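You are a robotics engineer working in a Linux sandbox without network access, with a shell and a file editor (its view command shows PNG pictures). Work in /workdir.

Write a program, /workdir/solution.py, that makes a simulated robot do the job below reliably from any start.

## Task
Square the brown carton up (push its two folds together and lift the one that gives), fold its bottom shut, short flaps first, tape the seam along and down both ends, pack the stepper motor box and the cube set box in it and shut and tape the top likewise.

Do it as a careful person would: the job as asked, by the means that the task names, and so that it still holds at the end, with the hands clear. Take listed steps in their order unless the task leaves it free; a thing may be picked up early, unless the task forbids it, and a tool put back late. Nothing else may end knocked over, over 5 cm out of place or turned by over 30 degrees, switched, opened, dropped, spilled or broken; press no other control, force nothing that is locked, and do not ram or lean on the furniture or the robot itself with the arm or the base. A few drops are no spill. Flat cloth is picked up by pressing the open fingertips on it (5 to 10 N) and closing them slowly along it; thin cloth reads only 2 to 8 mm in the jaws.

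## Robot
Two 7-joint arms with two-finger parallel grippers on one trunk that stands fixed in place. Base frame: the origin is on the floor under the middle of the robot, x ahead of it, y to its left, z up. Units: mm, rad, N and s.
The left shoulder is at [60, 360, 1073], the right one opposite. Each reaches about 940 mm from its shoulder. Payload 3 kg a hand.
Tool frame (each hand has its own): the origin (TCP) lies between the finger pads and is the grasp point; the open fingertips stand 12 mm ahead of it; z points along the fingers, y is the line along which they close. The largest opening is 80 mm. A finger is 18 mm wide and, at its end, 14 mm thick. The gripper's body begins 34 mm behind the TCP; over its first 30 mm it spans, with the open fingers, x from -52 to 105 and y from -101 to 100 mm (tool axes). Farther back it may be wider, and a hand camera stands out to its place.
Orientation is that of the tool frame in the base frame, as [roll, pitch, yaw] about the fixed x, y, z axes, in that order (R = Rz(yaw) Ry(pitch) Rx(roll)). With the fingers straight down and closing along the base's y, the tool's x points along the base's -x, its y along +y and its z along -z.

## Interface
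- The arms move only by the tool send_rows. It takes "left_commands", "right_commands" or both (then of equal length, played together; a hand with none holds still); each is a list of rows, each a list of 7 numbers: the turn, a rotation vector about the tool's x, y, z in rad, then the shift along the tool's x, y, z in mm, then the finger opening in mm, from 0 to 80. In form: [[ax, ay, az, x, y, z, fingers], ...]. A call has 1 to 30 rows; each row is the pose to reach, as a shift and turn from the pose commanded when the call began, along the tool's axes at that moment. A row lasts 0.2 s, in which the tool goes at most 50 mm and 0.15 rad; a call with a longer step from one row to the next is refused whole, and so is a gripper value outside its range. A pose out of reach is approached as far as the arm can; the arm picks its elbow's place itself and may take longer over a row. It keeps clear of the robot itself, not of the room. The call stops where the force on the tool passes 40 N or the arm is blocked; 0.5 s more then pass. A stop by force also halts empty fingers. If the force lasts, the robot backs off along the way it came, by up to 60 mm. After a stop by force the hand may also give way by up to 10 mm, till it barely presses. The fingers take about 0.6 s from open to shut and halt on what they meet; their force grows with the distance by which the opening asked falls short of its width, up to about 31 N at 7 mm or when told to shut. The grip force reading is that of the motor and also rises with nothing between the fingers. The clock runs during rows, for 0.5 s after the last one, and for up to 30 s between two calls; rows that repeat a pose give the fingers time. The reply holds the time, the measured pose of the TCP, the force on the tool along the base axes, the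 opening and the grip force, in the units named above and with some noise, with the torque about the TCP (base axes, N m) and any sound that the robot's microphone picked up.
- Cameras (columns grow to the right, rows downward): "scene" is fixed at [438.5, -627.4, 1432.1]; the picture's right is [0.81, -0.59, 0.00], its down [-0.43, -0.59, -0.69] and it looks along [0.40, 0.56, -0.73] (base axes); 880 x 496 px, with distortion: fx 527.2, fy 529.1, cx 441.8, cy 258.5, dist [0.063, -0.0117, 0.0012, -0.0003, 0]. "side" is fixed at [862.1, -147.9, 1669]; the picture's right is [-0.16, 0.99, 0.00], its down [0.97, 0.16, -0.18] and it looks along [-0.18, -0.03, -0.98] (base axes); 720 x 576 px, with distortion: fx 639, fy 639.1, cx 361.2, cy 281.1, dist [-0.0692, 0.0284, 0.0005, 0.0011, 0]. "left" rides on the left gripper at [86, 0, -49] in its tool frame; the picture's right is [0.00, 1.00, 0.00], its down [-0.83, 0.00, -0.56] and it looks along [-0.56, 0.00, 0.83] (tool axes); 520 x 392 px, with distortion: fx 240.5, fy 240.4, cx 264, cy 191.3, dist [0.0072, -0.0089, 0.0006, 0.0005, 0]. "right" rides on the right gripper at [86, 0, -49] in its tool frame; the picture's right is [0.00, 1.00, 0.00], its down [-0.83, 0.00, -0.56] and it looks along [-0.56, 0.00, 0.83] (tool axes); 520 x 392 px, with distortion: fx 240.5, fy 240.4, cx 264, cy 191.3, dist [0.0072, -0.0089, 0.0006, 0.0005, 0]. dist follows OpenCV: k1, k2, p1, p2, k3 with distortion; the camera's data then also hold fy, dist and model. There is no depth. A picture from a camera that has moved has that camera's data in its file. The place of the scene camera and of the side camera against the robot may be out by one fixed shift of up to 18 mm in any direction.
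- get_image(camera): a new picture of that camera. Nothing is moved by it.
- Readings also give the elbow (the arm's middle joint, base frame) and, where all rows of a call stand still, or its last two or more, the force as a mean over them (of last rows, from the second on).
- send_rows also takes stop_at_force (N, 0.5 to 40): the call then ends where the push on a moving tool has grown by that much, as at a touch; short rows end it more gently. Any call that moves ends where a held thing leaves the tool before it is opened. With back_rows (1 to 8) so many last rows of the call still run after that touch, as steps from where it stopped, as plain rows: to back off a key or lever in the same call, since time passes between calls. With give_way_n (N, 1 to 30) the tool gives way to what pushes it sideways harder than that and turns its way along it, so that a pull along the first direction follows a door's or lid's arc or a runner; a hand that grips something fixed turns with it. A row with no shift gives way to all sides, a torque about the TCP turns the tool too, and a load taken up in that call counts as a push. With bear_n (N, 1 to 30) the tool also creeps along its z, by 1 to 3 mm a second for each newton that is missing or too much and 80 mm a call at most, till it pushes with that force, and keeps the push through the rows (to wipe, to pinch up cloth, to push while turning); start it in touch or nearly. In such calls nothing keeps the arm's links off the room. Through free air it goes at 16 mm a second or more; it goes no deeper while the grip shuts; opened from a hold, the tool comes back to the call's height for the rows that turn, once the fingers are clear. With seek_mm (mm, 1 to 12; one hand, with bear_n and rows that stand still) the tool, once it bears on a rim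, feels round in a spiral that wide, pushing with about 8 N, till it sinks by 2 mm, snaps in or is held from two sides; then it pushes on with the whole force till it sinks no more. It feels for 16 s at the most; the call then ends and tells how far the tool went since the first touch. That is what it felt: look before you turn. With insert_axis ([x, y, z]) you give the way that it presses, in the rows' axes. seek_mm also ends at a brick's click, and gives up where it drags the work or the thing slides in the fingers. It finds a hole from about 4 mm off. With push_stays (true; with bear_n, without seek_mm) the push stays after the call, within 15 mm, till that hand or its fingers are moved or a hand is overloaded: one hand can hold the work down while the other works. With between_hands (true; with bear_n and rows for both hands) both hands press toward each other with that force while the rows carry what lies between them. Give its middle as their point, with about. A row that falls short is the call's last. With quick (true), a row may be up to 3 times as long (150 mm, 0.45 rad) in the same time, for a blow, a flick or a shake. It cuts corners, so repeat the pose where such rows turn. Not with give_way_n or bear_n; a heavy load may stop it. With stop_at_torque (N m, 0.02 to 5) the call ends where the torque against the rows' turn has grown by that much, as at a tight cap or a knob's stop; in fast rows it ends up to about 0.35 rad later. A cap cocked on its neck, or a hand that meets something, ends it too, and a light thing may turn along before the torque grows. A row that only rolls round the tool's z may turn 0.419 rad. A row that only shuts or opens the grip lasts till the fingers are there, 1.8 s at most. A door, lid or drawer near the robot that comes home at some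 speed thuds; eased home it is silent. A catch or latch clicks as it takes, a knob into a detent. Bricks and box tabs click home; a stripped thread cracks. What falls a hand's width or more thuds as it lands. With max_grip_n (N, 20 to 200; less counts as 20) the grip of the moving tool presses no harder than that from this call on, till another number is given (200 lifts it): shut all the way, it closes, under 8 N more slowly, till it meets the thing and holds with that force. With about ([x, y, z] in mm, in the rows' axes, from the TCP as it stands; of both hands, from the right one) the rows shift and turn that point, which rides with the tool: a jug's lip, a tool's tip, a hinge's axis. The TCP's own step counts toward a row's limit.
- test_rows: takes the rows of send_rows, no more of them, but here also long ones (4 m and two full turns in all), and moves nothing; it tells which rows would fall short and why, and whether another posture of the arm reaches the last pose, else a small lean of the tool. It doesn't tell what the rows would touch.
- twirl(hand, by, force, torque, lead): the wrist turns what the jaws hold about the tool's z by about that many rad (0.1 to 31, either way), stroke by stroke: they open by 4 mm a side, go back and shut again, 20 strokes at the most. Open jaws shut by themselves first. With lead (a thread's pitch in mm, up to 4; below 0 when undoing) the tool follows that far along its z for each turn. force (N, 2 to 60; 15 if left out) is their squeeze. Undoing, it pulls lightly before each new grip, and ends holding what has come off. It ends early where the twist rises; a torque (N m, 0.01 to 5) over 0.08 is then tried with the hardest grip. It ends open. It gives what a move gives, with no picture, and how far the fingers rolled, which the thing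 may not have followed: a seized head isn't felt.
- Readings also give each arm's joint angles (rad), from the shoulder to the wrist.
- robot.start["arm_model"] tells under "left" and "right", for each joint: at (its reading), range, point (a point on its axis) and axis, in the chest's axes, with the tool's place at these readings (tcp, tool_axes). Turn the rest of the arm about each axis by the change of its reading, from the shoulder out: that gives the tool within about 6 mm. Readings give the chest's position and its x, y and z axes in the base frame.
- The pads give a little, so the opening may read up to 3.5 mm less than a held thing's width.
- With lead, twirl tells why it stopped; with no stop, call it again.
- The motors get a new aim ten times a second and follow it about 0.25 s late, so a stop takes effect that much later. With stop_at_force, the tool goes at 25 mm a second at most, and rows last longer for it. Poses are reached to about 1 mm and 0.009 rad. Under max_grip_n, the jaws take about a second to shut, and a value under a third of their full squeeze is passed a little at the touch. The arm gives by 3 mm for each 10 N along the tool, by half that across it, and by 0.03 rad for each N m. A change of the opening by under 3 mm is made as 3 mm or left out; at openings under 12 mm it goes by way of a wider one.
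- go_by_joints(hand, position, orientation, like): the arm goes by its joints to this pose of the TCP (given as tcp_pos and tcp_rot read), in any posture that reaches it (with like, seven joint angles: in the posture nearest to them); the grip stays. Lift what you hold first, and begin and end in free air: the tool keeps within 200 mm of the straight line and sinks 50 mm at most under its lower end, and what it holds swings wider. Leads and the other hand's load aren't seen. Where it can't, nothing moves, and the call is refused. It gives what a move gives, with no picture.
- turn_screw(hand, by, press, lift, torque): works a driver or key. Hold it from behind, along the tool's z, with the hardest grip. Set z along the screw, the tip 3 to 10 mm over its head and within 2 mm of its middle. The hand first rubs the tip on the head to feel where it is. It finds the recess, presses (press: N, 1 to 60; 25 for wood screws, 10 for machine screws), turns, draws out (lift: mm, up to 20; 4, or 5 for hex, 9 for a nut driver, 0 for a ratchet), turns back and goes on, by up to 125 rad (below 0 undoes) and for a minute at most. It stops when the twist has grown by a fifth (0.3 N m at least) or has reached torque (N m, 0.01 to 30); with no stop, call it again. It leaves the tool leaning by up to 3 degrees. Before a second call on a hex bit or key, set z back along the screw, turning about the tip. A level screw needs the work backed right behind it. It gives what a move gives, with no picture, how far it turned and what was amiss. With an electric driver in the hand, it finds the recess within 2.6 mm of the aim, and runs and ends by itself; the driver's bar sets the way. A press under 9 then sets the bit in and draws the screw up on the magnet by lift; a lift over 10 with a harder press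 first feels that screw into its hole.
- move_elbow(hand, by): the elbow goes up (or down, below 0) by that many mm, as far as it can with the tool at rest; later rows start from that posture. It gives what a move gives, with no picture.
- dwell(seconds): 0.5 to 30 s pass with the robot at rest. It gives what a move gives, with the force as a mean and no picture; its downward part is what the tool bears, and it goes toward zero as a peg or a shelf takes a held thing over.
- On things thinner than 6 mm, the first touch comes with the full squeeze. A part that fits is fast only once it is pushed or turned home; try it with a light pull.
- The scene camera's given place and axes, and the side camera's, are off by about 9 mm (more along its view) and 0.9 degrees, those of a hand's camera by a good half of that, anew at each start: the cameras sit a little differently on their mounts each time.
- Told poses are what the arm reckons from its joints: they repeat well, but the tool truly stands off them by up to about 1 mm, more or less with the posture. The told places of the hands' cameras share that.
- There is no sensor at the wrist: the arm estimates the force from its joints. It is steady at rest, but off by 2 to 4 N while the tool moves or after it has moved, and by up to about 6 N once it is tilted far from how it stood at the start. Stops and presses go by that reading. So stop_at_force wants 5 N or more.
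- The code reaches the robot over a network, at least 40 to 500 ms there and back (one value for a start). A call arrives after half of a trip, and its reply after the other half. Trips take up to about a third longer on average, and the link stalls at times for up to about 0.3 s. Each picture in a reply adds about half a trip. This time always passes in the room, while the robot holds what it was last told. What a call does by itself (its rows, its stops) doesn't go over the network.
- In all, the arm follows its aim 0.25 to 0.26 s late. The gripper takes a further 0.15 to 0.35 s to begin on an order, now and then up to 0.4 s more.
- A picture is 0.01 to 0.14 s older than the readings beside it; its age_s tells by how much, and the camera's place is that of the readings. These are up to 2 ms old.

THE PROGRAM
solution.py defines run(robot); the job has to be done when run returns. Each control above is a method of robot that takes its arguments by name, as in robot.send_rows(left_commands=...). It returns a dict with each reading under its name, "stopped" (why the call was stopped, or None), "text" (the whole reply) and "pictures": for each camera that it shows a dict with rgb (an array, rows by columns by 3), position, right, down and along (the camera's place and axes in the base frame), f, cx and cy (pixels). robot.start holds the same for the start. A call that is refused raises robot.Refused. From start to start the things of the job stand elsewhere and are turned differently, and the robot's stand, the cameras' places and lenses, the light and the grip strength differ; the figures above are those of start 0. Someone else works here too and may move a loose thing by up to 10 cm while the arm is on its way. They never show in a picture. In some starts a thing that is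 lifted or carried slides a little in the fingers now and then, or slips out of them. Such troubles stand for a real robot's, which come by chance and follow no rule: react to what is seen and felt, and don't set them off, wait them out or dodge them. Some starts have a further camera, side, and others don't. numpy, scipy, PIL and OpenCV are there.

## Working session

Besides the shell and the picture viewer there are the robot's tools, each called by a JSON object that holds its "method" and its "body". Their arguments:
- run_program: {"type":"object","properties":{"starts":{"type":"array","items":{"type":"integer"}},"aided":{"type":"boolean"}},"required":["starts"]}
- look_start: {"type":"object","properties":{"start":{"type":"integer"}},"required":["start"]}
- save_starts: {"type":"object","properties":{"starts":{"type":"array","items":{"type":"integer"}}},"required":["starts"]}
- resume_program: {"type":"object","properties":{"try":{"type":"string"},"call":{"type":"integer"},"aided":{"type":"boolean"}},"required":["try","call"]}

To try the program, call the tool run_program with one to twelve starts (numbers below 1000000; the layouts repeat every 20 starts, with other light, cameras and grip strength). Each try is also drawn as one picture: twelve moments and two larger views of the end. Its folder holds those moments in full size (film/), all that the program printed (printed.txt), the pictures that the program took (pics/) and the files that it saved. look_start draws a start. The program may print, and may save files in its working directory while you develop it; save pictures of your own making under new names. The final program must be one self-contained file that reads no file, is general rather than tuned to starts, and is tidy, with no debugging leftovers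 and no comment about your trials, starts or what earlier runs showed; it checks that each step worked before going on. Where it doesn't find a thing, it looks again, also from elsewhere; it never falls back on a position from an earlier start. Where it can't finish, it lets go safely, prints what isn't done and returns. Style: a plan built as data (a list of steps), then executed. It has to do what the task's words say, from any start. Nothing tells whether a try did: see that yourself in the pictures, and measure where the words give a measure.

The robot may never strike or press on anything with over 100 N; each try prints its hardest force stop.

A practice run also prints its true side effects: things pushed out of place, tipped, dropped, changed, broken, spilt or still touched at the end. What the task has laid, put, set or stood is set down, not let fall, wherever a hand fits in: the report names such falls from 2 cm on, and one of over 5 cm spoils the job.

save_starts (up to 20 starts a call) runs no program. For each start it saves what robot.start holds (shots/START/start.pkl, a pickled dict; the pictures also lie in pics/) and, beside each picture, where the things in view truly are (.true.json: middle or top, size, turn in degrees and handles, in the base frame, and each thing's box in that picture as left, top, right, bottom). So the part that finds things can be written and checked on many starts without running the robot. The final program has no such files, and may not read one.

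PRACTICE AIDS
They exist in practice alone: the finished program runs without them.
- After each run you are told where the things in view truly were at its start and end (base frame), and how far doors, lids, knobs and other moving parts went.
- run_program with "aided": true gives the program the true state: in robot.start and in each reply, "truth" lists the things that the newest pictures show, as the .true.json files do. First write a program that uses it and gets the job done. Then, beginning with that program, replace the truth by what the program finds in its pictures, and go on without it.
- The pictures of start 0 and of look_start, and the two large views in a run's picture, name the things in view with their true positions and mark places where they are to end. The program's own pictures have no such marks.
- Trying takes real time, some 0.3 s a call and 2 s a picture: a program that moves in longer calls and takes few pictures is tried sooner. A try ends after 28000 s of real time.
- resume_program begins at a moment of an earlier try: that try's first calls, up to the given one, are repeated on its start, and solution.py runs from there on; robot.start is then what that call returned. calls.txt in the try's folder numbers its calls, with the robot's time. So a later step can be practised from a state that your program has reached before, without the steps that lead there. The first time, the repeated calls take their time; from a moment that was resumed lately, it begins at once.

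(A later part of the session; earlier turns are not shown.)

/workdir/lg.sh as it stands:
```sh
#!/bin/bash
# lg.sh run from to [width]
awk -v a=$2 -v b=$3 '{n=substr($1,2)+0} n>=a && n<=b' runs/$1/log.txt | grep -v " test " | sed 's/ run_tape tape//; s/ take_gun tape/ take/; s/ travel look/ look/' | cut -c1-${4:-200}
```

{"method": "run_program", "body": {"starts": [20,24,26,27,28,31,37,39], "aided": true}}

```text
start 20: the program ran to its end; ended at 720 s after 368 calls; force stops 0; side effects: none; picture: runs/046_start20/film.png
truly, at the start (base frame, mm): brown carton middle [774.0, -180.0, 742.0], turned -122.0 degrees; stepper motor box middle [830.0, -15.0, 765.0], turned 98.0 degrees; brown carton inside top [740.0, -159.0, 813.0], turned -122.0 degrees; cube set box middle [712.0, 57.0, 755.0], turned 45.0 degrees; brown carton right bottom flap middle [618.0, -284.0, 744.0], turned to -0.0 degrees (shut 90.0, open 0.0); brown carton back bottom flap middle [631.0, -256.0, 751.0], turned to 0.0 degrees (shut 90.0, open 0.0); brown carton right wall middle [684.0, -325.0, 744.0], turned to 2.0 degrees (shut 90.0, open 0.0); brown carton back wall middle [700.0, -299.0, 751.0], turned to 178.0 degrees (shut 90.0, open 0.0); brown carton front bottom flap middle [705.0, -137.0, 742.0], turned to 0.0 degrees (shut 90.0, open 0.0); brown carton right top flap middle [749.0, -365.0, 744.0], turned to -0.0 degrees (shut 90.0, open 0.0); brown carton back top flap middle [769.0, -342.0, 751.0], turned to 0.0 degrees (shut 90.0, open 0.0); brown carton left bottom flap middle [724.0, -114.0, 748.0], turned to 0.0 degrees (shut 90.0, open 0.0); brown carton left wall middle [790.0, -155.0, 748.0], turned to 2.0 degrees (shut 90.0, open 0.0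)
truly, at the end (base frame, mm): brown carton middle [710.0, -5.0, 856.0], turned 166.0 degrees; stepper motor box middle [795.0, 247.0, 765.0], turned 0.0 degrees; brown carton inside top [693.0, -75.0, 896.0], turned 166.0 degrees; cube set box middle [645.0, 247.0, 755.0], turned 0.0 degrees; red tape gun middle [628.0, -251.0, 827.0], turned 172.0 degrees; brown carton back bottom flap middle [676.0, -115.0, 923.0], turned to 53.3 degrees (shut 90.0, open 0.0); brown carton back wall middle [669.0, -143.0, 856.0], turned to 92.7 degrees (shut 90.0, open 0.0); brown carton right bottom flap middle [625.0, -59.0, 895.0], turned to 95.3 degrees (shut 90.0, open 0.0); brown carton right wall middle [591.0, -49.0, 856.0], turned to 87.3 degrees (shut 90.0, open 0.0); brown carton back top flap middle [669.0, -142.0, 775.0], turned to 1.1 degrees (shut 90.0, open 0.0); brown carton left bottom flap middle [754.0, -89.0, 896.0], turned to 92.9 degrees (shut 90.0, open 0.0); brown carton front bottom flap middle [703.0, -33.0, 924.0], turned to 53.2 degrees (shut 90.0, open 0.0); brown carton right top flap middle [591.0, -49.0, 779.0], turned to 0.0 degrees (shut 90.0, open 0.0); brown carton left wall middle [788.0, -99.0, 856.0], turned to 87.3 degrees (shut 90.0, open 0.0)
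truly, parts that move: brown carton right bottom flap turns from 90 (shut) to 0 (open) degrees: -0 at the start, -0 to 157.7 on the way, 95.3 at the end; brown carton back bottom flap turns from 90 (shut) to 0 (open) degrees: 0 at the start, -51 to 90.5 on the way, 53.3 at the end; brown carton right wall turns from 90 (shut) to 0 (open) degrees: 2 at the start, 2 to 135 on the way, 87.3 at the end; brown carton back wall turns from 90 (shut) to 0 (open) degrees: 178 at the start, 45 to 178 on the way, 92.7 at the end; brown carton front bottom flap turns from 90 (shut) to 0 (open) degrees: 0 at the start, -53.6 to 90.4 on the way, 53.2 at the end; brown carton right top flap turns from 90 (shut) to 0 (open) degrees: -0 at the start, -0 to -0 on the way, 0 at the end; brown carton back top flap turns from 90 (shut) to 0 (open) degrees: 0 at the start, -0.9 to 1.3 on the way, 1.1 at the end; brown carton left bottom flap turns from 90 (shut) to 0 (open) degrees: 0 at the start, 0 to 153.7 on the way, 92.9 at the end
#198 Trouble (tape the bottom): injected drop 9.9.
#226 Trouble (ready the gun for the bottom): the grip on the gun's handle is bad.
#253 Trouble (ready the gun for the bottom): the grip on the gun's handle is bad.
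#280 Trouble (ready the gun for the bottom): the grip on the gun's handle is bad.
#307 Trouble (ready the gun for the bottom): the grip on the gun's handle is bad.
#334 Trouble (ready the gun for the bottom): the grip on the gun's handle is bad.
#363 Trouble (ready the gun for the bottom): the grip on the gun's handle is bad.
#368 Not done: ready the gun for the bottom; tape the bottom; leave the gun in its place; check the bottom tape; turn the carton over; spread the long top flaps; pack the step

start 24: the program ran to its end; ended at 645 s after 382 calls; force stops 0; side effects: none; picture: runs/046_start24/film.png
truly, at the start (base frame, mm): brown carton middle [761.0, -119.0, 742.0], turned -106.0 degrees; stepper motor box middle [909.0, 163.0, 765.0], turned 34.0 degrees; brown carton inside top [723.0, -108.0, 813.0], turned -106.0 degrees; cube set box middle [679.0, 76.0, 755.0], turned -87.0 degrees; brown carton right bottom flap middle [639.0, -261.0, 744.0], turned to -0.0 degrees (shut 90.0, open 0.0); brown carton back bottom flap middle [644.0, -231.0, 751.0], turned to 0.0 degrees (shut 90.0, open 0.0); brown carton back wall middle [722.0, -254.0, 751.0], turned to 178.0 degrees (shut 90.0, open 0.0); brown carton front bottom flap middle [683.0, -97.0, 742.0], turned to 0.0 degrees (shut 90.0, open 0.0); brown carton back top flap middle [800.0, -276.0, 751.0], turned to 0.0 degrees (shut 90.0, open 0.0); brown carton left bottom flap middle [695.0, -69.0, 748.0], turned to 0.0 degrees (shut 90.0, open 0.0); brown carton left wall middle [769.0, -91.0, 748.0], turned to 2.0 degrees (shut 90.0, open 0.0); red tape gun middle [804.0, -451.0, 769.0], turned 4.0 degrees; brown carton front top flap middle [839.0, -142.0, 742.0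], turned to 0.0 degrees (shut 90.0, open 0.0); brown carton left top flap middle [843.0, -112.0, 748.0], turned to 0.0 degrees (shut 90.0, open 0.0)
truly, at the end (base frame, mm): brown carton middle [903.0, 24.0, 856.0], turned -159.0 degrees; stepper motor box middle [646.0, 345.0, 765.0], turned 0.0 degrees; brown carton inside top [929.0, -43.0, 896.0], turned -159.0 degrees; cube set box middle [797.0, 346.0, 755.0], turned 180.0 degrees
truly, parts that move: brown carton right bottom flap turns from 90 (shut) to 0 (open) degrees: -0 at the start, -0 to 157.9 on the way, 95.5 at the end; brown carton back bottom flap turns from 90 (shut) to 0 (open) degrees: 0 at the start, -54.6 to 90.6 on the way, 53.2 at the end; brown carton back wall turns from 90 (shut) to 0 (open) degrees: 178 at the start, 45 to 178 on the way, 91.9 at the end; brown carton front bottom flap turns from 90 (shut) to 0 (open) degrees: 0 at the start, -51.4 to 90.5 on the way, 53.3 at the end; brown carton back top flap turns from 90 (shut) to 0 (open) degrees: 0 at the start, -1.1 to 2.1 on the way, 0.7 at the end; brown carton left bottom flap turns from 90 (shut) to 0 (open) degrees: 0 at the start, 0 to 156.6 on the way, 94.7 at the end; brown carton left wall turns from 90 (shut) to 0 (open) degrees: 2 at the start, 2 to 135 on the way, 88.1 at the end; brown carton front top flap turns from 90 (shut) to 0 (open) degrees: 0 at the start, -0.2 to 4.2 on the way, 1.1 at the end
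#188 Trouble (tape the bottom): injected drop 9.6.
#234 Trouble (tape the bottom): the carton is not where it was.
#251 Trouble (tape the bottom): a pose is out of reach.
#272 Trouble (tape the bottom): a pose is out of reach.
#293 Trouble (tape the bottom): a pose is out of reach.
#314 Trouble (tape the bottom): a pose is out of reach.
#335 Trouble (tape the bottom): a pose is out of reach.
#356 Trouble (tape the bottom): a pose is out of reach.
#377 Trouble (tape the bottom): a pose is out of reach.
#382 Not done: tape the bottom; leave the gun in its place; check the bottom tape; turn the carton over; spread the long top flaps; pack the stepper motor box; pack the cube s

start 26: the program ran to its end; ended at 718 s after 404 calls; force stops 0; side effects: none; picture: runs/046_start26/film.png
truly, at the start (base frame, mm): stepper motor box middle [932.0, 153.0, 765.0], turned 69.0 degrees; brown carton inside top [729.0, -127.0, 813.0], turned -105.0 degrees; cube set box middle [739.0, 56.0, 755.0], turned 32.0 degrees; brown carton back bottom flap middle [653.0, -252.0, 751.0], turned to 0.0 degrees (shut 90.0, open 0.0); brown carton right bottom flap middle [650.0, -282.0, 744.0], turned to -0.0 degrees (shut 90.0, open 0.0); brown carton front bottom flap middle [689.0, -117.0, 742.0], turned to 0.0 degrees (shut 90.0, open 0.0); brown carton back wall middle [732.0, -273.0, 751.0], turned to 178.0 degrees (shut 90.0, open 0.0); brown carton left bottom flap middle [700.0, -88.0, 748.0], turned to 0.0 degrees (shut 90.0, open 0.0); brown carton right wall middle [724.0, -302.0, 744.0], turned to 2.0 degrees (shut 90.0, open 0.0); brown carton left wall middle [775.0, -108.0, 748.0], turned to 2.0 degrees (shut 90.0, open 0.0)
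truly, at the end (base frame, mm): brown carton middle [708.0, -15.0, 856.0], turned 166.0 degrees; stepper motor box middle [795.0, 293.0, 765.0], turned 1.0 degrees; brown carton inside top [691.0, -85.0, 896.0], turned 166.0 degrees; cube set box middle [646.0, 291.0, 755.0], turned 0.0 degrees; brown carton back bottom flap middle [674.0, -125.0, 923.0], turned to 53.3 degrees (shut 90.0, open 0.0); brown carton back wall middle [667.0, -153.0, 856.0], turned to 92.8 degrees (shut 90.0, open 0.0); brown carton right bottom flap middle [623.0, -70.0, 895.0], turned to 95.7 degrees (shut 90.0, open 0.0); red tape gun middle [728.0, -274.0, 789.0], turned 143.0 degrees; brown carton right wall middle [589.0, -60.0, 856.0], turned to 87.2 degrees (shut 90.0, open 0.0); brown carton back top flap middle [667.0, -153.0, 775.0], turned to 0.9 degrees (shut 90.0, open 0.0); brown carton front bottom flap middle [701.0, -43.0, 923.0], turned to 53.3 degrees (shut 90.0, open 0.0); brown carton left bottom flap middle [752.0, -99.0, 895.0], turned to 94.9 degrees (shut 90.0, open 0.0); brown carton right top flap middle [589.0, -59.0, 779.0], turned to 0.0 degrees (shut 90.0, open 0.0); brown carton left wall middle [786.0, -109.0, 856.0], turned to 87.2 degrees (shut 90.0, open 0.0)
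truly, parts that move: brown carton back bottom flap turns from 90 (shut) to 0 (open) degrees: 0 at the start, -52.6 to 90.5 on the way, 53.3 at the end; brown carton right bottom flap turns from 90 (shut) to 0 (open) degrees: -0 at the start, -0 to 157.7 on the way, 95.7 at the end; brown carton front bottom flap turns from 90 (shut) to 0 (open) degrees: 0 at the start, -52.6 to 90.5 on the way, 53.3 at the end; brown carton back wall turns from 90 (shut) to 0 (open) degrees: 178 at the start, 45 to 178 on the way, 92.8 at the end; brown carton left bottom flap turns from 90 (shut) to 0 (open) degrees: 0 at the start, 0 to 156.5 on the way, 94.9 at the end; brown carton right wall turns from 90 (shut) to 0 (open) degrees: 2 at the start, 2 to 135 on the way, 87.2 at the end; brown carton left wall turns from 90 (shut) to 0 (open) degrees: 2 at the start, 2 to 135 on the way, 87.2 at the end; brown carton right top flap turns from 90 (shut) to 0 (open) degrees: -0 at the start, -0 to -0 on the way, 0 at the end
#206 Trouble (tape the bottom): injected drop 10.5.
#264 Trouble (ready the gun for the bottom): the grip on the gun's handle is bad.
#291 Trouble (ready the gun for the bottom): the grip on the gun's handle is bad.
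#318 Trouble (ready the gun for the bottom): the grip on the gun's handle is bad.
#345 Trouble (ready the gun for the bottom): the grip on the gun's handle is bad.
#372 Trouble (ready the gun for the bottom): the grip on the gun's handle is bad.
#399 Trouble (ready the gun for the bottom): the grip on the gun's handle is bad.
#404 Not done: ready the gun for the bottom; tape the bottom; leave the gun in its place; check the bottom tape; turn the carton over; spread the long top flaps; pack the step

start 27: the program ran to its end; ended at 691 s after 348 calls; force stops 0; side effects: none; picture: runs/046_start27/film.png
truly, at the start (base frame, mm): brown carton middle [757.0, -136.0, 742.0], turned -91.0 degrees; stepper motor box middle [874.0, 112.0, 765.0], turned 76.0 degrees; brown carton inside top [718.0, -135.0, 813.0], turned -91.0 degrees; cube set box middle [721.0, 61.0, 755.0], turned 60.0 degrees; brown carton back bottom flap middle [673.0, -274.0, 751.0], turned to 0.0 degrees (shut 90.0, open 0.0); brown carton right bottom flap middle [676.0, -304.0, 744.0], turned to -0.0 degrees (shut 90.0, open 0.0); brown carton front bottom flap middle [676.0, -134.0, 742.0], turned to 0.0 degrees (shut 90.0, open 0.0); brown carton back wall middle [754.0, -276.0, 751.0], turned to 178.0 degrees (shut 90.0, open 0.0); brown carton right wall middle [753.0, -306.0, 744.0], turned to 2.0 degrees (shut 90.0, open 0.0); brown carton left bottom flap middle [681.0, -104.0, 748.0], turned to 0.0 degrees (shut 90.0, open 0.0)
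truly, at the end (base frame, mm): brown carton middle [708.0, -9.0, 856.0], turned 167.0 degrees; stepper motor box middle [645.0, 349.0, 765.0], turned 1.0 degrees; brown carton inside top [692.0, -79.0, 896.0], turned 167.0 degrees; cube set box middle [796.0, 347.0, 755.0], turned 0.0 degrees; brown carton back bottom flap middle [676.0, -120.0, 923.0], turned to 53.3 degrees (shut 90.0, open 0.0); brown carton back wall middle [670.0, -147.0, 856.0], turned to 92.8 degrees (shut 90.0, open 0.0); red tape gun middle [647.0, -225.0, 781.0], turned -18.0 degrees; brown carton right bottom flap middle [624.0, -65.0, 895.0], turned to 95.6 degrees (shut 90.0, open 0.0); brown carton right wall middle [590.0, -55.0, 856.0], turned to 87.2 degrees (shut 90.0, open 0.0); brown carton back top flap middle [670.0, -147.0, 775.0], turned to 1.0 degrees (shut 90.0, open 0.0); brown carton front bottom flap middle [702.0, -37.0, 923.0], turned to 53.3 degrees (shut 90.0, open 0.0); brown carton left bottom flap middle [754.0, -92.0, 895.0], turned to 95.3 degrees (shut 90.0, open 0.0); brown carton right top flap middle [590.0, -55.0, 779.0], turned to -0.0 degrees (shut 90.0, open 0.0); brown carton left wall middle [788.0, -101.0, 856.0], turned to 87.2 degrees (shut 90.0, open 0.0)
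truly, parts that move: brown carton back bottom flap turns from 90 (shut) to 0 (open) degrees: 0 at the start, -52.3 to 90.5 on the way, 53.3 at the end; brown carton right bottom flap turns from 90 (shut) to 0 (open) degrees: -0 at the start, -0 to 157.8 on the way, 95.6 at the end; brown carton front bottom flap turns from 90 (shut) to 0 (open) degrees: 0 at the start, -51.7 to 90.5 on the way, 53.3 at the end; brown carton back wall turns from 90 (shut) to 0 (open) degrees: 178 at the start, 45 to 178 on the way, 92.8 at the end; brown carton right wall turns from 90 (shut) to 0 (open) degrees: 2 at the start, 2 to 135 on the way, 87.2 at the end; brown carton left bottom flap turns from 90 (shut) to 0 (open) degrees: 0 at the start, 0 to 157.2 on the way, 95.3 at the end; brown carton right top flap turns from 90 (shut) to 0 (open) degrees: -0 at the start, -0 to -0 on the way, -0 at the end; brown carton back top flap turns from 90 (shut) to 0 (open) degrees: 0 at the start, -0.6 to 1.3 on the way, 1 at the end
#187 Trouble (tape the bottom): injected drop 8.6.
#215 Trouble (ready the gun for the bottom): the tape gun is not to be seen.
#241 Trouble (ready the gun for the bottom): the tape gun is not to be seen.
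#267 Trouble (ready the gun for the bottom): the tape gun is not to be seen.
#293 Trouble (ready the gun for the bottom): the tape gun is not to be seen.
#319 Trouble (ready the gun for the bottom): the tape gun is not to be seen.
#345 Trouble (ready the gun for the bottom): the tape gun is not to be seen.
#348 Not done: ready the gun for the bottom; tape the bottom; leave the gun in its place; check the bottom tape; turn the carton over; spread the long top flaps; pack the step

start 28: the program ran to its end; ended at 1110 s after 543 calls; force stops 0; side effects: none; picture: runs/046_start28/film.png
truly, at the start (base frame, mm): brown carton middle [721.0, -157.0, 742.0], turned 119.0 degrees; stepper motor box middle [889.0, 99.0, 765.0], turned 68.0 degrees; brown carton inside top [755.0, -138.0, 813.0], turned 119.0 degrees; cube set box middle [817.0, 210.0, 755.0], turned -45.0 degrees; brown carton left top flap middle [668.0, -221.0, 748.0], turned to 0.0 degrees (shut 90.0, open 0.0); brown carton front top flap middle [650.0, -197.0, 742.0], turned to 0.0 degrees (shut 90.0, open 0.0); brown carton right bottom flap middle [705.0, 29.0, 744.0], turned to -0.0 degrees (shut 90.0, open 0.0); brown carton left wall middle [735.0, -183.0, 748.0], turned to 2.0 degrees (shut 90.0, open 0.0); brown carton right wall middle [638.0, -9.0, 744.0], turned to 2.0 degrees (shut 90.0, open 0.0); brown carton back bottom flap middle [723.0, 5.0, 751.0], turned to 0.0 degrees (shut 90.0, open 0.0); brown carton back top flap middle [581.0, -75.0, 751.0], turned to 0.0 degrees (shut 90.0, open 0.0); brown carton back wall middle [652.0, -35.0, 751.0], turned to 178.0 degrees (shut 90.0, open 0.0); brown carton right top flap middle [570.0, -46.0, 744.0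], turned to -0.0 degrees (shut 90.0, open 0.0); red tape gun middle [760.0, -493.0, 769.0], turned 22.0 degrees; brown carton left bottom flap middle [803.0, -146.0, 748.0], turned to 0.0 degrees (shut 90.0, open 0.0); brown carton front bottom flap middle [792.0, -117.0, 742.0], turned to 0.0 degrees (shut 90.0, open 0.0)
truly, at the end (base frame, mm): brown carton middle [710.0, -10.0, 856.0], turned 166.0 degrees; stepper motor box middle [795.0, 345.0, 765.0], turned 0.0 degrees; brown carton inside top [693.0, -80.0, 896.0], turned 166.0 degrees; cube set box middle [597.0, 347.0, 755.0], turned -180.0 degrees; red tape gun middle [641.0, -259.0, 827.0], turned 179.0 degrees; brown carton back bottom flap middle [676.0, -120.0, 923.0], turned to 53.3 degrees (shut 90.0, open 0.0); brown carton back wall middle [669.0, -148.0, 856.0], turned to 92.7 degrees (shut 90.0, open 0.0); brown carton right bottom flap middle [625.0, -65.0, 895.0], turned to 95.1 degrees (shut 90.0, open 0.0); brown carton right wall middle [591.0, -55.0, 856.0], turned to 87.3 degrees (shut 90.0, open 0.0); brown carton back top flap middle [669.0, -147.0, 775.0], turned to 1.3 degrees (shut 90.0, open 0.0); brown carton left bottom flap middle [754.0, -94.0, 896.0], turned to 93.3 degrees (shut 90.0, open 0.0); brown carton front bottom flap middle [703.0, -38.0, 923.0], turned to 53.3 degrees (shut 90.0, open 0.0); brown carton right top flap middle [591.0, -54.0, 779.0], turned to 0.0 degrees (shut 90.0, open 0.0); brown carton left wall middle [788.0, -104.0, 856.0], turned to 87.3 degrees (shut 90.0, open 0.0)
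truly, parts that move: brown carton left top flap turns from 90 (shut) to 0 (open) degrees: 0 at the start, 0 to 0 on the way, 0 at the end; brown carton front top flap turns from 90 (shut) to 0 (open) degrees: 0 at the start, 0 to 4.4 on the way, 1.3 at the end; brown carton right bottom flap turns from 90 (shut) to 0 (open) degrees: -0 at the start, -0 to 157.5 on the way, 95.1 at the end; brown carton left wall turns from 90 (shut) to 0 (open) degrees: 2 at the start, 2 to 135 on the way, 87.3 at the end; brown carton right wall turns from 90 (shut) to 0 (open) degrees: 2 at the start, 2 to 135 on the way, 87.3 at the end; brown carton back bottom flap turns from 90 (shut) to 0 (open) degrees: 0 at the start, -51.9 to 90.5 on the way, 53.3 at the end; brown carton back top flap turns from 90 (shut) to 0 (open) degrees: 0 at the start, -1.6 to 1.7 on the way, 1.3 at the end; brown carton back wall turns from 90 (shut) to 0 (open) degrees: 178 at the start, 45 to 178 on the way, 92.7 at the end
#200 Trouble (tape the bottom): injected drop 8.2.
#245 Trouble (tape the bottom): injected drop 7.7.
#291 Trouble (tape the bottom): injected drop 10.6.
#373 Trouble (tape the bottom): injected drop 9.5.
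#401 Trouble (ready the gun for the bottom): the grip on the gun's handle is bad.
#428 Trouble (ready the gun for the bottom): the grip on the gun's handle is bad.
#455 Trouble (ready the gun for the bottom): the grip on the gun's handle is bad.
#482 Trouble (ready the gun for the bottom): the grip on the gun's handle is bad.
#510 Trouble (ready the gun for the bottom): the grip on the gun's handle is bad.
#538 Trouble (ready the gun for the bottom): the grip on the gun's handle is bad.
#543 Not done: ready the gun for the bottom; tape the bottom; leave the gun in its place; check the bottom tape; turn the carton over; spread the long top flaps; pack the step

start 31: the program ran to its end; ended at 764 s after 353 calls; force stops 0; side effects: none; picture: runs/046_start31/film.png
truly, at the start (base frame, mm): brown carton middle [728.0, -37.0, 742.0], turned -101.0 degrees; stepper motor box middle [777.0, 125.0, 765.0], turned 148.0 degrees; brown carton inside top [689.0, -29.0, 813.0], turned -101.0 degrees; cube set box middle [738.0, 232.0, 755.0], turned -112.0 degrees; brown carton right bottom flap middle [619.0, -189.0, 744.0], turned to -0.0 degrees (shut 90.0, open 0.0); brown carton back bottom flap middle [621.0, -158.0, 751.0], turned to 0.0 degrees (shut 90.0, open 0.0); brown carton right wall middle [695.0, -204.0, 744.0], turned to 2.0 degrees (shut 90.0, open 0.0); brown carton back wall middle [701.0, -174.0, 751.0], turned to 178.0 degrees (shut 90.0, open 0.0); brown carton right top flap middle [771.0, -219.0, 744.0], turned to -0.0 degrees (shut 90.0, open 0.0); red tape gun middle [739.0, -426.0, 769.0], turned 11.0 degrees; brown carton back top flap middle [780.0, -190.0, 751.0], turned to 0.0 degrees (shut 90.0, open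 0.0); brown carton front bottom flap middle [648.0, -21.0, 742.0], turned to 0.0 degrees (shut 90.0, open 0.0); brown carton left bottom flap middle [658.0, 8.0, 748.0], turned to 0.0 degrees (shut 90.0, open 0.0); brown carton left wall middle [734.0, -8.0, 748.0], turned to 2.0 degrees (shut 90.0, open 0.0); brown carton front top flap middle [808.0, -53.0, 742.0], turned to 0.0 degrees (shut 90.0, open 0.0); brown carton left top flap middle [810.0, -23.0, 748.0], turned to 0.0 degrees (shut 90.0, open 0.0)
truly, at the end (base frame, mm): brown carton middle [700.0, 20.0, 856.0], turned 175.0 degrees; stepper motor box middle [798.0, 347.0, 765.0], turned 0.0 degrees; brown carton inside top [694.0, -52.0, 896.0], turned 175.0 degrees; cube set box middle [596.0, 346.0, 755.0], turned 180.0 degrees; brown carton back bottom flap middle [683.0, -94.0, 924.0], turned to 53.2 degrees (shut 90.0, open 0.0); brown carton back wall middle [681.0, -123.0, 856.0], turned to 92.8 degrees (shut 90.0, open 0.0); brown carton right bottom flap middle [624.0, -47.0, 895.0], turned to 95.6 degrees (shut 90.0, open 0.0); brown carton right wall middle [589.0, -42.0, 856.0], turned to 87.2 degrees (shut 90.0, open 0.0); red tape gun middle [764.0, -183.0, 789.0], turned -139.0 degrees; brown carton back top flap middle [681.0, -122.0, 775.0], turned to 0.6 degrees (shut 90.0, open 0.0); brown carton front bottom flap middle [697.0, -9.0, 924.0], turned to 53.1 degrees (shut 90.0, open 0.0); brown carton left bottom flap middle [756.0, -56.0, 896.0], turned to 94.1 degrees (shut 90.0, open 0.0); brown carton right top flap middle [589.0, -42.0, 779.0], turned to 0.0 degrees (shut 90.0, open 0.0)
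truly, parts that move: brown carton right bottom flap turns from 90 (shut) to 0 (open) degrees: -0 at the start, -0 to 158 on the way, 95.6 at the end; brown carton back bottom flap turns from 90 (shut) to 0 (open) degrees: 0 at the start, -52.7 to 90.5 on the way, 53.2 at the end; brown carton right wall turns from 90 (shut) to 0 (open) degrees: 2 at the start, 2 to 135 on the way, 87.2 at the end; brown carton back wall turns from 90 (shut) to 0 (open) degrees: 178 at the start, 45 to 178 on the way, 92.8 at the end; brown carton right top flap turns from 90 (shut) to 0 (open) degrees: -0 at the start, -0 to -0 on the way, 0 at the end; brown carton back top flap turns from 90 (shut) to 0 (open) degrees: 0 at the start, -1.5 to 2 on the way, 0.6 at the end; brown carton front bottom flap turns from 90 (shut) to 0 (open) degrees: 0 at the start, -53.5 to 90.4 on the way, 53.1 at the end; brown carton left bottom flap turns from 90 (shut) to 0 (open) degrees: 0 at the start, 0 to 155.6 on the way, 94.1 at the end
#201 Trouble (tape the bottom): stopped in row 5 (right hand): the held thing left the tool.
#226 Trouble (ready the gun for the bottom): the tape gun is not where it was.
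#252 Trouble (ready the gun for the bottom): the grip on the gun's handle is bad.
#279 Trouble (ready the gun for the bottom): the grip on the gun's handle is bad.
#300 Trouble (ready the gun for the bottom): the right hand cannot get at the tape gun.
#325 Trouble (ready the gun for the bottom): the tape gun is not to be seen.
#350 Trouble (ready the gun for the bottom): the tape gun is not to be seen.
#353 Not done: ready the gun for the bottom; tape the bottom; leave the gun in its place; check the bottom tape; turn the carton over; spread the long top flaps; pack the step

start 37: the program ran to its end; ended at 1111 s after 499 calls; force stops 0; side effects: none; picture: runs/046_start37/film.png
truly, at the start (base frame, mm): brown carton middle [668.0, -117.0, 742.0], turned -62.0 degrees; stepper motor box middle [823.0, 43.0, 765.0], turned -159.0 degrees; brown carton inside top [633.0, -135.0, 813.0], turned -62.0 degrees; cube set box middle [777.0, 191.0, 755.0], turned 139.0 degrees; brown carton back bottom flap middle [661.0, -278.0, 751.0], turned to 0.0 degrees (shut 90.0, open 0.0); brown carton front bottom flap middle [596.0, -154.0, 742.0], turned to 0.0 degrees (shut 90.0, open 0.0); brown carton left bottom flap middle [585.0, -126.0, 748.0], turned to 0.0 degrees (shut 90.0, open 0.0); brown carton right bottom flap middle [678.0, -303.0, 744.0], turned to -0.0 degrees (shut 90.0, open 0.0); brown carton back wall middle [733.0, -240.0, 751.0], turned to 178.0 degrees (shut 90.0, open 0.0); brown carton left wall middle [654.0, -90.0, 748.0], turned to 2.0 degrees (shut 90.0, open 0.0); brown carton right wall middle [747.0, -267.0, 744.0], turned to 2.0 degrees (shut 90.0, open 0.0); brown carton left top flap middle [723.0,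 -54.0, 748.0], turned to 0.0 degrees (shut 90.0, open 0.0); brown carton front top flap middle [740.0, -79.0, 742.0], turned to 0.0 degrees (shut 90.0, open 0.0)
truly, at the end (base frame, mm): brown carton middle [701.0, -5.0, 856.0], turned 168.0 degrees; stepper motor box middle [794.0, 303.0, 765.0], turned 180.0 degrees; brown carton inside top [687.0, -75.0, 896.0], turned 168.0 degrees; cube set box middle [595.0, 302.0, 755.0], turned 0.0 degrees; brown carton back bottom flap middle [672.0, -116.0, 923.0], turned to 53.3 degrees (shut 90.0, open 0.0); brown carton back wall middle [666.0, -144.0, 856.0], turned to 92.7 degrees (shut 90.0, open 0.0); brown carton right bottom flap middle [618.0, -63.0, 895.0], turned to 95.1 degrees (shut 90.0, open 0.0); brown carton right wall middle [584.0, -54.0, 856.0], turned to 87.3 degrees (shut 90.0, open 0.0); red tape gun middle [723.0, -250.0, 789.0], turned -24.0 degrees; brown carton back top flap middle [666.0, -144.0, 775.0], turned to 1.4 degrees (shut 90.0, open 0.0); brown carton front bottom flap middle [696.0, -33.0, 923.0], turned to 53.3 degrees (shut 90.0, open 0.0); brown carton left bottom flap middle [749.0, -87.0, 895.0], turned to 95.9 degrees (shut 90.0, open 0.0); brown carton right top flap middle [584.0, -54.0, 779.0], turned to 0.0 degrees (shut 90.0, open 0.0); brown carton left wall middle [783.0, -95.0, 856.0], turned to 87.3 degrees (shut 90.0, open 0.0)
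truly, parts that move: brown carton back bottom flap turns from 90 (shut) to 0 (open) degrees: 0 at the start, -52.5 to 90.5 on the way, 53.3 at the end; brown carton front bottom flap turns from 90 (shut) to 0 (open) degrees: 0 at the start, -55.7 to 90.5 on the way, 53.3 at the end; brown carton left bottom flap turns from 90 (shut) to 0 (open) degrees: 0 at the start, 0 to 158.5 on the way, 95.9 at the end; brown carton right bottom flap turns from 90 (shut) to 0 (open) degrees: -0 at the start, -0 to 157.1 on the way, 95.1 at the end; brown carton back wall turns from 90 (shut) to 0 (open) degrees: 178 at the start, 45 to 178 on the way, 92.7 at the end; brown carton left wall turns from 90 (shut) to 0 (open) degrees: 2 at the start, 2 to 135 on the way, 87.3 at the end; brown carton right wall turns from 90 (shut) to 0 (open) degrees: 2 at the start, 2 to 135 on the way, 87.3 at the end; brown carton left top flap turns from 90 (shut) to 0 (open) degrees: 0 at the start, 0 to 0 on the way, 0 at the end
#197 Trouble (tape the bottom): injected drop 8.3.
#245 Trouble (tape the bottom): injected drop 8.0.
#294 Trouble (tape the bottom): injected drop 10.3.
#331 Trouble (ready the gun for the bottom): a pose is out of reach.
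#364 Trouble (tape the bottom): injected drop 8.2.
#392 Trouble (ready the gun for the bottom): the tape gun is not to be seen.
#418 Trouble (ready the gun for the bottom): the tape gun is not to be seen.
#444 Trouble (ready the gun for the bottom): the tape gun is not to be seen.
#470 Trouble (ready the gun for the bottom): the tape gun is not to be seen.
#496 Trouble (ready the gun for the bottom): the tape gun is not to be seen.
#499 Not done: ready the gun for the bottom; tape the bottom; leave the gun in its place; check the bottom tape; turn the carton over; spread the long top flaps; pack the step

start 39: the program ran to its end; ended at 709 s after 405 calls; force stops 0; side effects: none; picture: runs/046_start39/film.png
truly, at the start (base frame, mm): brown carton middle [746.0, -254.0, 742.0], turned -89.0 degrees; stepper motor box middle [733.0, -12.0, 765.0], turned 77.0 degrees; brown carton inside top [706.0, -254.0, 813.0], turned -89.0 degrees; cube set box middle [632.0, 69.0, 755.0], turned 104.0 degrees; brown carton back bottom flap middle [666.0, -395.0, 751.0], turned to 0.0 degrees (shut 90.0, open 0.0); brown carton right bottom flap middle [670.0, -425.0, 744.0], turned to -0.0 degrees (shut 90.0, open 0.0); brown carton front bottom flap middle [665.0, -255.0, 742.0], turned to 0.0 degrees (shut 90.0, open 0.0); brown carton left bottom flap middle [668.0, -225.0, 748.0], turned to 0.0 degrees (shut 90.0, open 0.0); brown carton back wall middle [747.0, -394.0, 751.0], turned to 178.0 degrees (shut 90.0, open 0.0); brown carton right wall middle [748.0, -424.0, 744.0], turned to 2.0 degrees (shut 90.0, open 0.0); brown carton left wall middle [746.0, -224.0, 748.0], turned to 2.0 degrees (shut 90.0, open 0.0); brown carton back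 top flap middle [829.0, -393.0, 751.0], turned to 0.0 degrees (shut 90.0, open 0.0); brown carton right top flap middle [825.0, -423.0, 744.0], turned to -0.0 degrees (shut 90.0, open 0.0); red tape gun middle [744.0, -586.0, 769.0], turned 10.0 degrees; brown carton front top flap middle [827.0, -253.0, 742.0], turned to 0.0 degrees (shut 90.0, open 0.0); brown carton left top flap middle [823.0, -223.0, 748.0], turned to 0.0 degrees (shut 90.0, open 0.0)
truly, at the end (base frame, mm): brown carton middle [705.0, -4.0, 856.0], turned 167.0 degrees; stepper motor box middle [795.0, 297.0, 765.0], turned 0.0 degrees; brown carton inside top [688.0, -74.0, 896.0], turned 167.0 degrees; cube set box middle [595.0, 297.0, 755.0], turned 0.0 degrees; brown carton back bottom flap middle [672.0, -114.0, 923.0], turned to 53.3 degrees (shut 90.0, open 0.0); red tape gun middle [658.0, -209.0, 789.0], turned 174.0 degrees; brown carton back wall middle [665.0, -142.0, 856.0], turned to 92.7 degrees (shut 90.0, open 0.0); brown carton right bottom flap middle [620.0, -59.0, 895.0], turned to 95.5 degrees (shut 90.0, open 0.0); brown carton right wall middle [586.0, -50.0, 856.0], turned to 87.3 degrees (shut 90.0, open 0.0); brown carton back top flap middle [666.0, -141.0, 775.0], turned to 1.3 degrees (shut 90.0, open 0.0); brown carton left bottom flap middle [750.0, -87.0, 895.0], turned to 95.0 degrees (shut 90.0, open 0.0); brown carton front bottom flap middle [698.0, -32.0, 923.0], turned to 53.3 degrees (shut 90.0, open 0.0); brown carton right top flap middle [586.0, -49.0, 779.0], turned to 0.0 degrees (shut 90.0, open 0.0); brown carton left wall middle [784.0, -97.0, 856.0], turned to 87.3 degrees (shut 90.0, open 0.0)
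truly, parts that move: brown carton back bottom flap turns from 90 (shut) to 0 (open) degrees: 0 at the start, -50.1 to 90.5 on the way, 53.3 at the end; brown carton right bottom flap turns from 90 (shut) to 0 (open) degrees: -0 at the start, -0 to 157.7 on the way, 95.5 at the end; brown carton front bottom flap turns from 90 (shut) to 0 (open) degrees: 0 at the start, -52.6 to 90.5 on the way, 53.3 at the end; brown carton left bottom flap turns from 90 (shut) to 0 (open) degrees: 0 at the start, 0 to 156.8 on the way, 95 at the end; brown carton back wall turns from 90 (shut) to 0 (open) degrees: 178 at the start, 45 to 178 on the way, 92.7 at the end; brown carton right wall turns from 90 (shut) to 0 (open) degrees: 2 at the start, 2 to 135 on the way, 87.3 at the end; brown carton left wall turns from 90 (shut) to 0 (open) degrees: 2 at the start, 2 to 135 on the way, 87.3 at the end; brown carton back top flap turns from 90 (shut) to 0 (open) degrees: 0 at the start, -0.8 to 1.6 on the way, 1.3 at the end
#187 Trouble (tape the bottom): injected drop 7.7.
#236 Trouble (tape the bottom): injected drop 10.4.
#266 Trouble (ready the gun for the bottom): the grip on the gun's handle is bad.
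#296 Trouble (ready the gun for the bottom): the grip on the gun's handle is bad.
#325 Trouble (ready the gun for the bottom): the grip on the gun's handle is bad.
#354 Trouble (ready the gun for the bottom): the grip on the gun's handle is bad.
#379 Trouble (ready the gun for the bottom): the right hand cannot get at the tape gun.
#402 Trouble (ready the gun for the bottom): the right hand cannot get at the tape gun.
#405 Not done: ready the gun for the bottom; tape the bottom; leave the gun in its place; check the bottom tape; turn the carton over; spread the long top flaps; pack the step
```

```bash
cd /workdir; F='s/l\[[^r]*r\[/r[/; s/C\[[^G]*G\[/G[/; s/Cfront[^G]*G\[/G[/'; for s in 20 26 28 31 39; do echo == $s; grep -E "jaws grip_gun" runs/046_start$s/log.txt | sed 's/ e\[.*o/ o/' | cut -c1-90 | tail -4; done; echo; ./lg.sh 046_start24 186 240 230 | cut -c1-230
```

```text
== 20
#280 570s  jaws grip_gun shift_gun tip_gun bring_gu r[675,-262,911] o34.1 
#307 618s  jaws grip_gun shift_gun tip_gun bring_gu r[676,-259,911] o34.2 T[0.12,0.18,0.14
#334 666s  jaws grip_gun shift_gun tip_gun bring_gu r[677,-257,912] o34.1 T[0.09,0.17,0.16
#363 712s  jaws grip_gun shift_gun tip_gun bring_gu r[703,-261,942] o34.4 
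== 26
#318 571s  jaws grip_gun shift_gun tip_gun bring_gu r[782,-311,786] o34.0 
#345 616s  jaws grip_gun shift_gun tip_gun bring_gu r[781,-312,786] o34.0 T[-0.27,-0.05,0.
#372 662s  jaws grip_gun shift_gun tip_gun bring_gu r[781,-313,786] o34.0 
#399 708s  jaws grip_gun shift_gun tip_gun bring_gu r[780,-313,786] o34.0 T[-0.25,-0.19,0.
== 28
#455 954s  jaws grip_gun shift_gun tip_gun bring_gu r[690,-272,910] o34.4 
#482 1002s  jaws grip_gun shift_gun tip_gun bring_gu r[691,-268,910] o34.6 
#510 1051s  jaws grip_gun shift_gun tip_gun bring_gu r[717,-266,940] o34.9 
#538 1099s  jaws grip_gun shift_gun tip_gun bring_gu r[718,-260,940] o35.1 
== 31
#198 453s  jaws grip_gun take_gun tape l[616,-54,919] o21.8 
#252 562s  jaws grip_gun shift_gun tip_gun bring_gu r[758,-194,898] o39.3 T[0.3,-0.38,0.01
#279 615s  jaws grip_gun shift_gun tip_gun bring_gu r[754,-196,904] o35.2 T[0.2,-0.09,-0.1
== 39
#266 504s  jaws grip_gun shift_gun tip_gun bring_gu r[791,-225,762] o34.2 
#296 550s  jaws grip_gun shift_gun tip_gun bring_gu r[792,-225,764] o34.2 
#325 597s  jaws grip_gun shift_gun tip_gun bring_gu r[791,-224,764] o34.2 
#354 644s  jaws grip_gun shift_gun tip_gun bring_gu r[790,-223,764] o34.2 T[-0.02,-0.25,0.

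#186 376s  take l[616,-68,919] e[-0.1,-0.6,5.3] F[-2,1,12] o45.3 r[696,-324,960] e[0.1,0.3,0.6] F[2,-0,-5] o21.7 
#187 378s  take l[616,-68,919] e[-0.1,-0.6,5.3] F[-3,1,12] o45.4 r[704,-290,966] e[0.3,-0.2,0.1] F[-1,1,-5] o21.8 T[-0.29,-0.04,-0.38] 
#187 INJECT 9.6
#188 380s  jaws take l[616,-68,919] e[-0,-0.2,5.3] F[-2,1,11] o45.5 r[704,-291,966] e[0.1,-0.3,0.2] F[-1,0,0] o39.8 T[-0.26,-0.08,-0.3] 
#188 PRINT Trouble (tape the bottom): injected drop 9.6.
#189 383s  jaws let_go withdraw withdraw l[616,-68,922] e[-0,-0.6,8.8] F[-2,1,10] o65.3 r[704,-290,966] e[0,-0.2,0.3] F[-0,1,-0] o59.8 T[-0.18,-0.08,-0.26] 
#190 384s  travel rest let_go withdraw withdraw l[616,-67,980] e[0.1,0.7,-0.3] F[-2,0,2] o65.9 T[0.21,-0.26,0.14] r[704,-291,1006] e[0.4,-0.3,-1.1] F[-0,-0,1] o59.8 T[-0.2,-0.11,-0.47] 
#191 389s  travel rest let_go withdraw withdraw l[500,360,1080] e[-0.2,0.1,0.5] F[-2,-2,2] o79.9 r[500,-360,1080] e[0.2,-0.3,0] F[1,0,-0] o79.8 T[0,-0.28,0.01] 
#192 390s go_b ease withdraw withdraw l[500,360,1080] e[-0.2,0,0.3] F[-2,-1,2] o79.9 r[500,-360,1080] e[0.2,-0.2,0] F[1,0,-0] o79.8 T[0.02,-0.3,0] 
#193 392s go_b ease withdraw withdraw l[500,360,1080] e[-0.3,0,0.3] F[-1,-1,2] o79.9 r[500,-360,1080] e[0.2,0.2,0.1] F[-1,2,-0] o79.8 T[-0.09,-0.25,-0.06] 
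#193 STEP 8 ready the gun for the bottom
#195 396s  look see_carton l[604,14,1063] e[0.3,-0.4,-0.2] F[-1,2,0] o79.9 r[750,-195,1063] e[-0.1,-0.1,-0.2] F[-2,2,1] o79.8 T[-0.11,-0.44,-0.09] 
#196 pic left look see_carton  C[686.5,-82.5,856] y168.0 t90 w88 b(53,95,53,96) S[646,345,765] y0.0 Q[797,346,755] y180.0 G[633,-192,769] y175.0
#197 pic right look see_carton  C[686.5,-82.5,856] y168.0 t90 w88 b(53,95,53,96) S[646,345,765] y0.0 Q[797,346,755] y180.0 G[633,-192,769] y175.0
#197 = find_carton C[686.1,-84] y-12.1 w88.9 f[53,93,53,93] r0 p0 b739.8 0.5s
#199 401s  look see_gun ready_gun l[500,360,1080] e[-0,-0.3,0.3] F[-1,-0,-0] o79.9 r[690,-444,970] e[-0,0.3,-0.5] F[-1,1,-0] o79.8 T[-0.12,-0.33,0.07] 
#200 pic right look see_gun ready_gun  C[686.5,-82.5,856] y168.0 t90 w88 b(53,95,53,96) S[646,345,765] y0.0 Q[797,346,755] y180.0 G[633,-192,769] y175.0
#200 = find_gun T[635.1,-161.2,768.8] y-179.8 z4.0 0.5s
#202 403s  travel rest bring_gun ready_gun l[500,360,1080] e[0,-0.5,0.2] F[-1,-1,0] o79.9 r[690,-444,978] e[0.1,-0.2,-0.1] F[-1,2,0] o79.8 T[-0.13,-0.28,-0.06] 
#203 405s  travel rest bring_gun ready_gun l[500,360,1080] e[0.1,-0.5,0.3] F[-1,0,0] o79.9 T[0.02,-0.26,-0.07] r[500,-360,1080] e[-0.3,0.1,0.1] F[-1,-0,1] o79.8 T[0.18,-0.21,-0.12] 
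#205 409s  travel draw_gun bring_gun ready_gun r[569,-165,852] e[0.1,-0.2,-0.5] F[-1,3,2] o30.4 T[-0.45,-0.02,-0.37] 
#206 412s  draw_gun bring_gun ready_gun r[569,-165,809] e[0.5,0,3.9] F[-2,2,8] o30.2 T[-0.31,-0.06,-0.24] 
#207 414s  draw_gun bring_gun ready_gun r[595,-239,809] e[0.3,1.9,3.7] F[-1,2,9] o30.0 T[-0.26,-0.12,-0.2] 
#209 416s  look see_gun bring_gun ready_gun l[500,360,1080] e[0.2,-0.3,0.3] F[-1,0,1] o79.9 r[594,-241,980] e[-0.2,-0.3,-0.2] F[-1,3,1] o30.4 T[-0.46,-0.06,-0.29] 
#210 419s  look see_gun bring_gun ready_gun l[500,360,1080] e[0.1,-0.1,0.3] F[-2,0,0] o79.9 r[603,-184,967] e[-0.3,0.2,-0.6] F[-2,-1,1] o80.0 T[0.07,-0.41,-0.05] 
#211 pic right look see_gun bring_gun ready_gun  C[687,-79.5,856] y167.0 t90 w88 b(53,95,53,96) S[646,345,765] y0.0 Q[797,346,755] y180.0 G[659,-264,769] y178.0
#211 = find_gun T[658.4,-263.1,768.8] y177.6 z0.0 0.4s
#212 420s  travel rest bring_gun ready_gun l[500,360,1080] e[0.2,-0.4,0.3] F[-2,-0,1] o79.9 r[603,-185,978] e[-0.2,-0.5,-0.2] F[0,-0,2] o80.0 T[0.14,-0.22,-0.14] 
#213 422s  travel rest bring_gun ready_gun l[500,360,1080] e[0.2,-0.5,0.3] F[-1,-1,-0] o79.9 r[499,-360,1080] e[-0.6,0.5,0.3] F[-1,2,-2] o80.0 T[-0.15,-0.31,0.03] 
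#215 429s  travel grip_gun shift_gun bring_gun read r[812,-253,877] e[-0.2,-0.2,-0.4] F[-0,-0,0] o60.0 T[0.14,-0.3,-0.22] 
#216 pic right grip_gun shift_gun bring_gun ready_gun  C[687,-79.5,856] y167.0 t90 w88 b(53,95,53,96) S[646,345,765] y0.0 Q[797,346,755] y180.0 G[659,-264,769] y178.0
#216 = refit_gun (T[655.8,-262.7,768.8] y177.7 z0.0 0.81) 0.1s
#217 430s  grip_gun shift_gun bring_gun ready_gun r[798,-252,813] e[-0.1,-0.5,0.3] F[0,-0,1] o60.0 T[0.01,-0.25,-0.03] 
#218 432s  grip_gun shift_gun bring_gun ready_gun r[790,-252,769] e[0.1,-0.6,-0.1] F[-1,0,-0] o60.0 T[0.06,-0.29,-0.04] 
#219 434s  jaws grip_gun shift_gun bring_gun ready_ r[790,-251,769] e[-0.1,-0.3,-0.2] F[-1,0,-0] o21.9 T[0.2,-0.31,-0.07] 
#220 441s  shift_gun bring_gun ready_gun r[695,-434,805] e[0.1,0,-0.4] F[-2,-0,-1] o22.0 T[-0.3,-0.25,-0.11] 
#221 443s  shift_gun bring_gun ready_gun r[672,-478,784] e[0.7,-0.1,1.1] F[-1,2,0] o22.0 T[-0.32,-0.55,0.01] 
#222 445s  release_gun shift_gun bring_gun ready_gu r[672,-479,770] e[0.1,-0.3,0.8] F[-2,0,-2] o21.9 T[-0.28,-0.63,-0.13] 
#223 447s  jaws release_gun shift_gun bring_gun rea r[672,-479,769] e[-0.1,-0.3,-0.1] F[1,2,0] o60.0 T[-0.38,-0.02,-0.21] 
#224 448s  release_gun shift_gun bring_gun ready_gu r[652,-480,877] e[-0.7,0.4,-0.5] F[-0,1,-0] o60.0 
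#226 450s  look see_gun bring_gun ready_gun l[500,360,1080] e[0.1,-0.2,0] F[-2,-0,0] o79.9 r[653,-480,979] e[-0.1,-0.1,-0.1] F[-1,-1,-0] o60.0 T[0.08,-0.24,-0.09] 
#227 452s  look see_gun bring_gun ready_gun l[500,360,1080] e[0.1,0,-0.1] F[-2,-0,0] o79.9 T[0.1,-0.22,0.11] r[689,-444,971] e[-0.4,0.6,-0.2] F[-0,0,1] o79.9 
#228 pic right look see_gun bring_gun ready_gun  C[927,-44,856] y-159.0 t90 w88 b(53,-,-,96) S[646,345,765] y0.0 Q[797,346,755] y180.0 G[801,-452,769] y4.0
#228 = find_gun T[801.4,-451.8,768.8] y4.7 z0.0 0.5s
#229 453s  travel rest let_go withdraw withdraw l[500,360,1080] e[0,0,0] F[-2,-1,1] o79.9 T[0.1,-0.22,0.11] r[689,-444,978] e[-0.5,0.3,0.5] F[1,-1,0] o79.9 
#230 455s  travel rest let_go withdraw withdraw l[500,360,1080] e[-0.1,0.1,0] F[-3,-0,1] o79.9 r[500,-360,1080] e[-0.2,0.5,0] F[0,-1,-2] o79.9 T[0.09,-0.21,-0.22] 
#231 456s go_b ease withdraw withdraw l[500,360,1080] e[0,0,0] F[-2,-0,0] o79.9 r[500,-360,1080] e[-0.5,0.2,-0.2] F[-1,0,0] o79.9 T[-0.03,-0.24,-0.13] 
#232 458s go_b ease withdraw withdraw l[500,360,1080] e[0,0.1,0] F[-3,-1,0] o79.9 r[500,-360,1080] e[-0.2,0.1,0.2] F[-1,1,0] o79.9 T[-0.09,-0.42,-0.13] 
#232 STEP 9 tape the bottom
#233 461s  travel come_to_carton tape l[615,-70,991] e[-0.5,-0.7,-0.5] F[-1,-0,3] o45.9 
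#234 pic left come_to_carton tape  C[927,-44,856] y-159.0 t90 w88 b(53,95,53,96) S[646,345,765] y0.0 Q[797,346,755] y180.0
#234 = carton_shift 214.23 0.1s
#234 PRINT Trouble (tape the bottom): the carton is not where it was.
#235 463s  jaws let_go withdraw withdraw l[616,-69,991] e[-0.2,0.2,0] F[-1,0,3] o65.9 r[500,-360,1080] e[0.1,-0.2,0] F[-1,1,-0] o79.9 T[-0.16,-0.29,-0.15] 
#236 466s  travel rest let_go withdraw withdraw l[500,360,1080] e[-0.2,0.5,0.3] F[-1,-1,1] o79.9 T[-0.02,-0.25,0.07] r[500,-360,1080] e[0.2,0.1,-0.2] F[0,1,-0] o79.9 T[-0.2,-0.19,-0.19] 
#237 467s go_b ease withdraw withdraw l[500,360,1080] e[-0.1,0.3,0.2] F[-1,-1,1] o79.9 T[-0.06,-0.27,0.06] r[500,-360,1080] e[0.1,0,-0.1] F[0,1,-1] o79.9 T[-0.25,-0.18,-0.2] 
#238 468s go_b ease withdraw withdraw l[500,360,1080] e[-0.1,0.3,0.2] F[-1,-1,1] o79.9 T[-0.02,-0.26,0.07] r[500,-360,1080] e[0.1,0,-0.2] F[0,1,-1] o79.9 T[-0.24,-0.19,-0.18] 
#238 STEP 8 ready the gun for the bottom
#240 472s  look see_carton l[603,14,1063] e[-0.4,-0.3,0.1] F[-1,-0,1] o79.9 r[749,-195,1063] e[-0.7,-0.2,-0.1] F[-0,0,2] o79.9 
```

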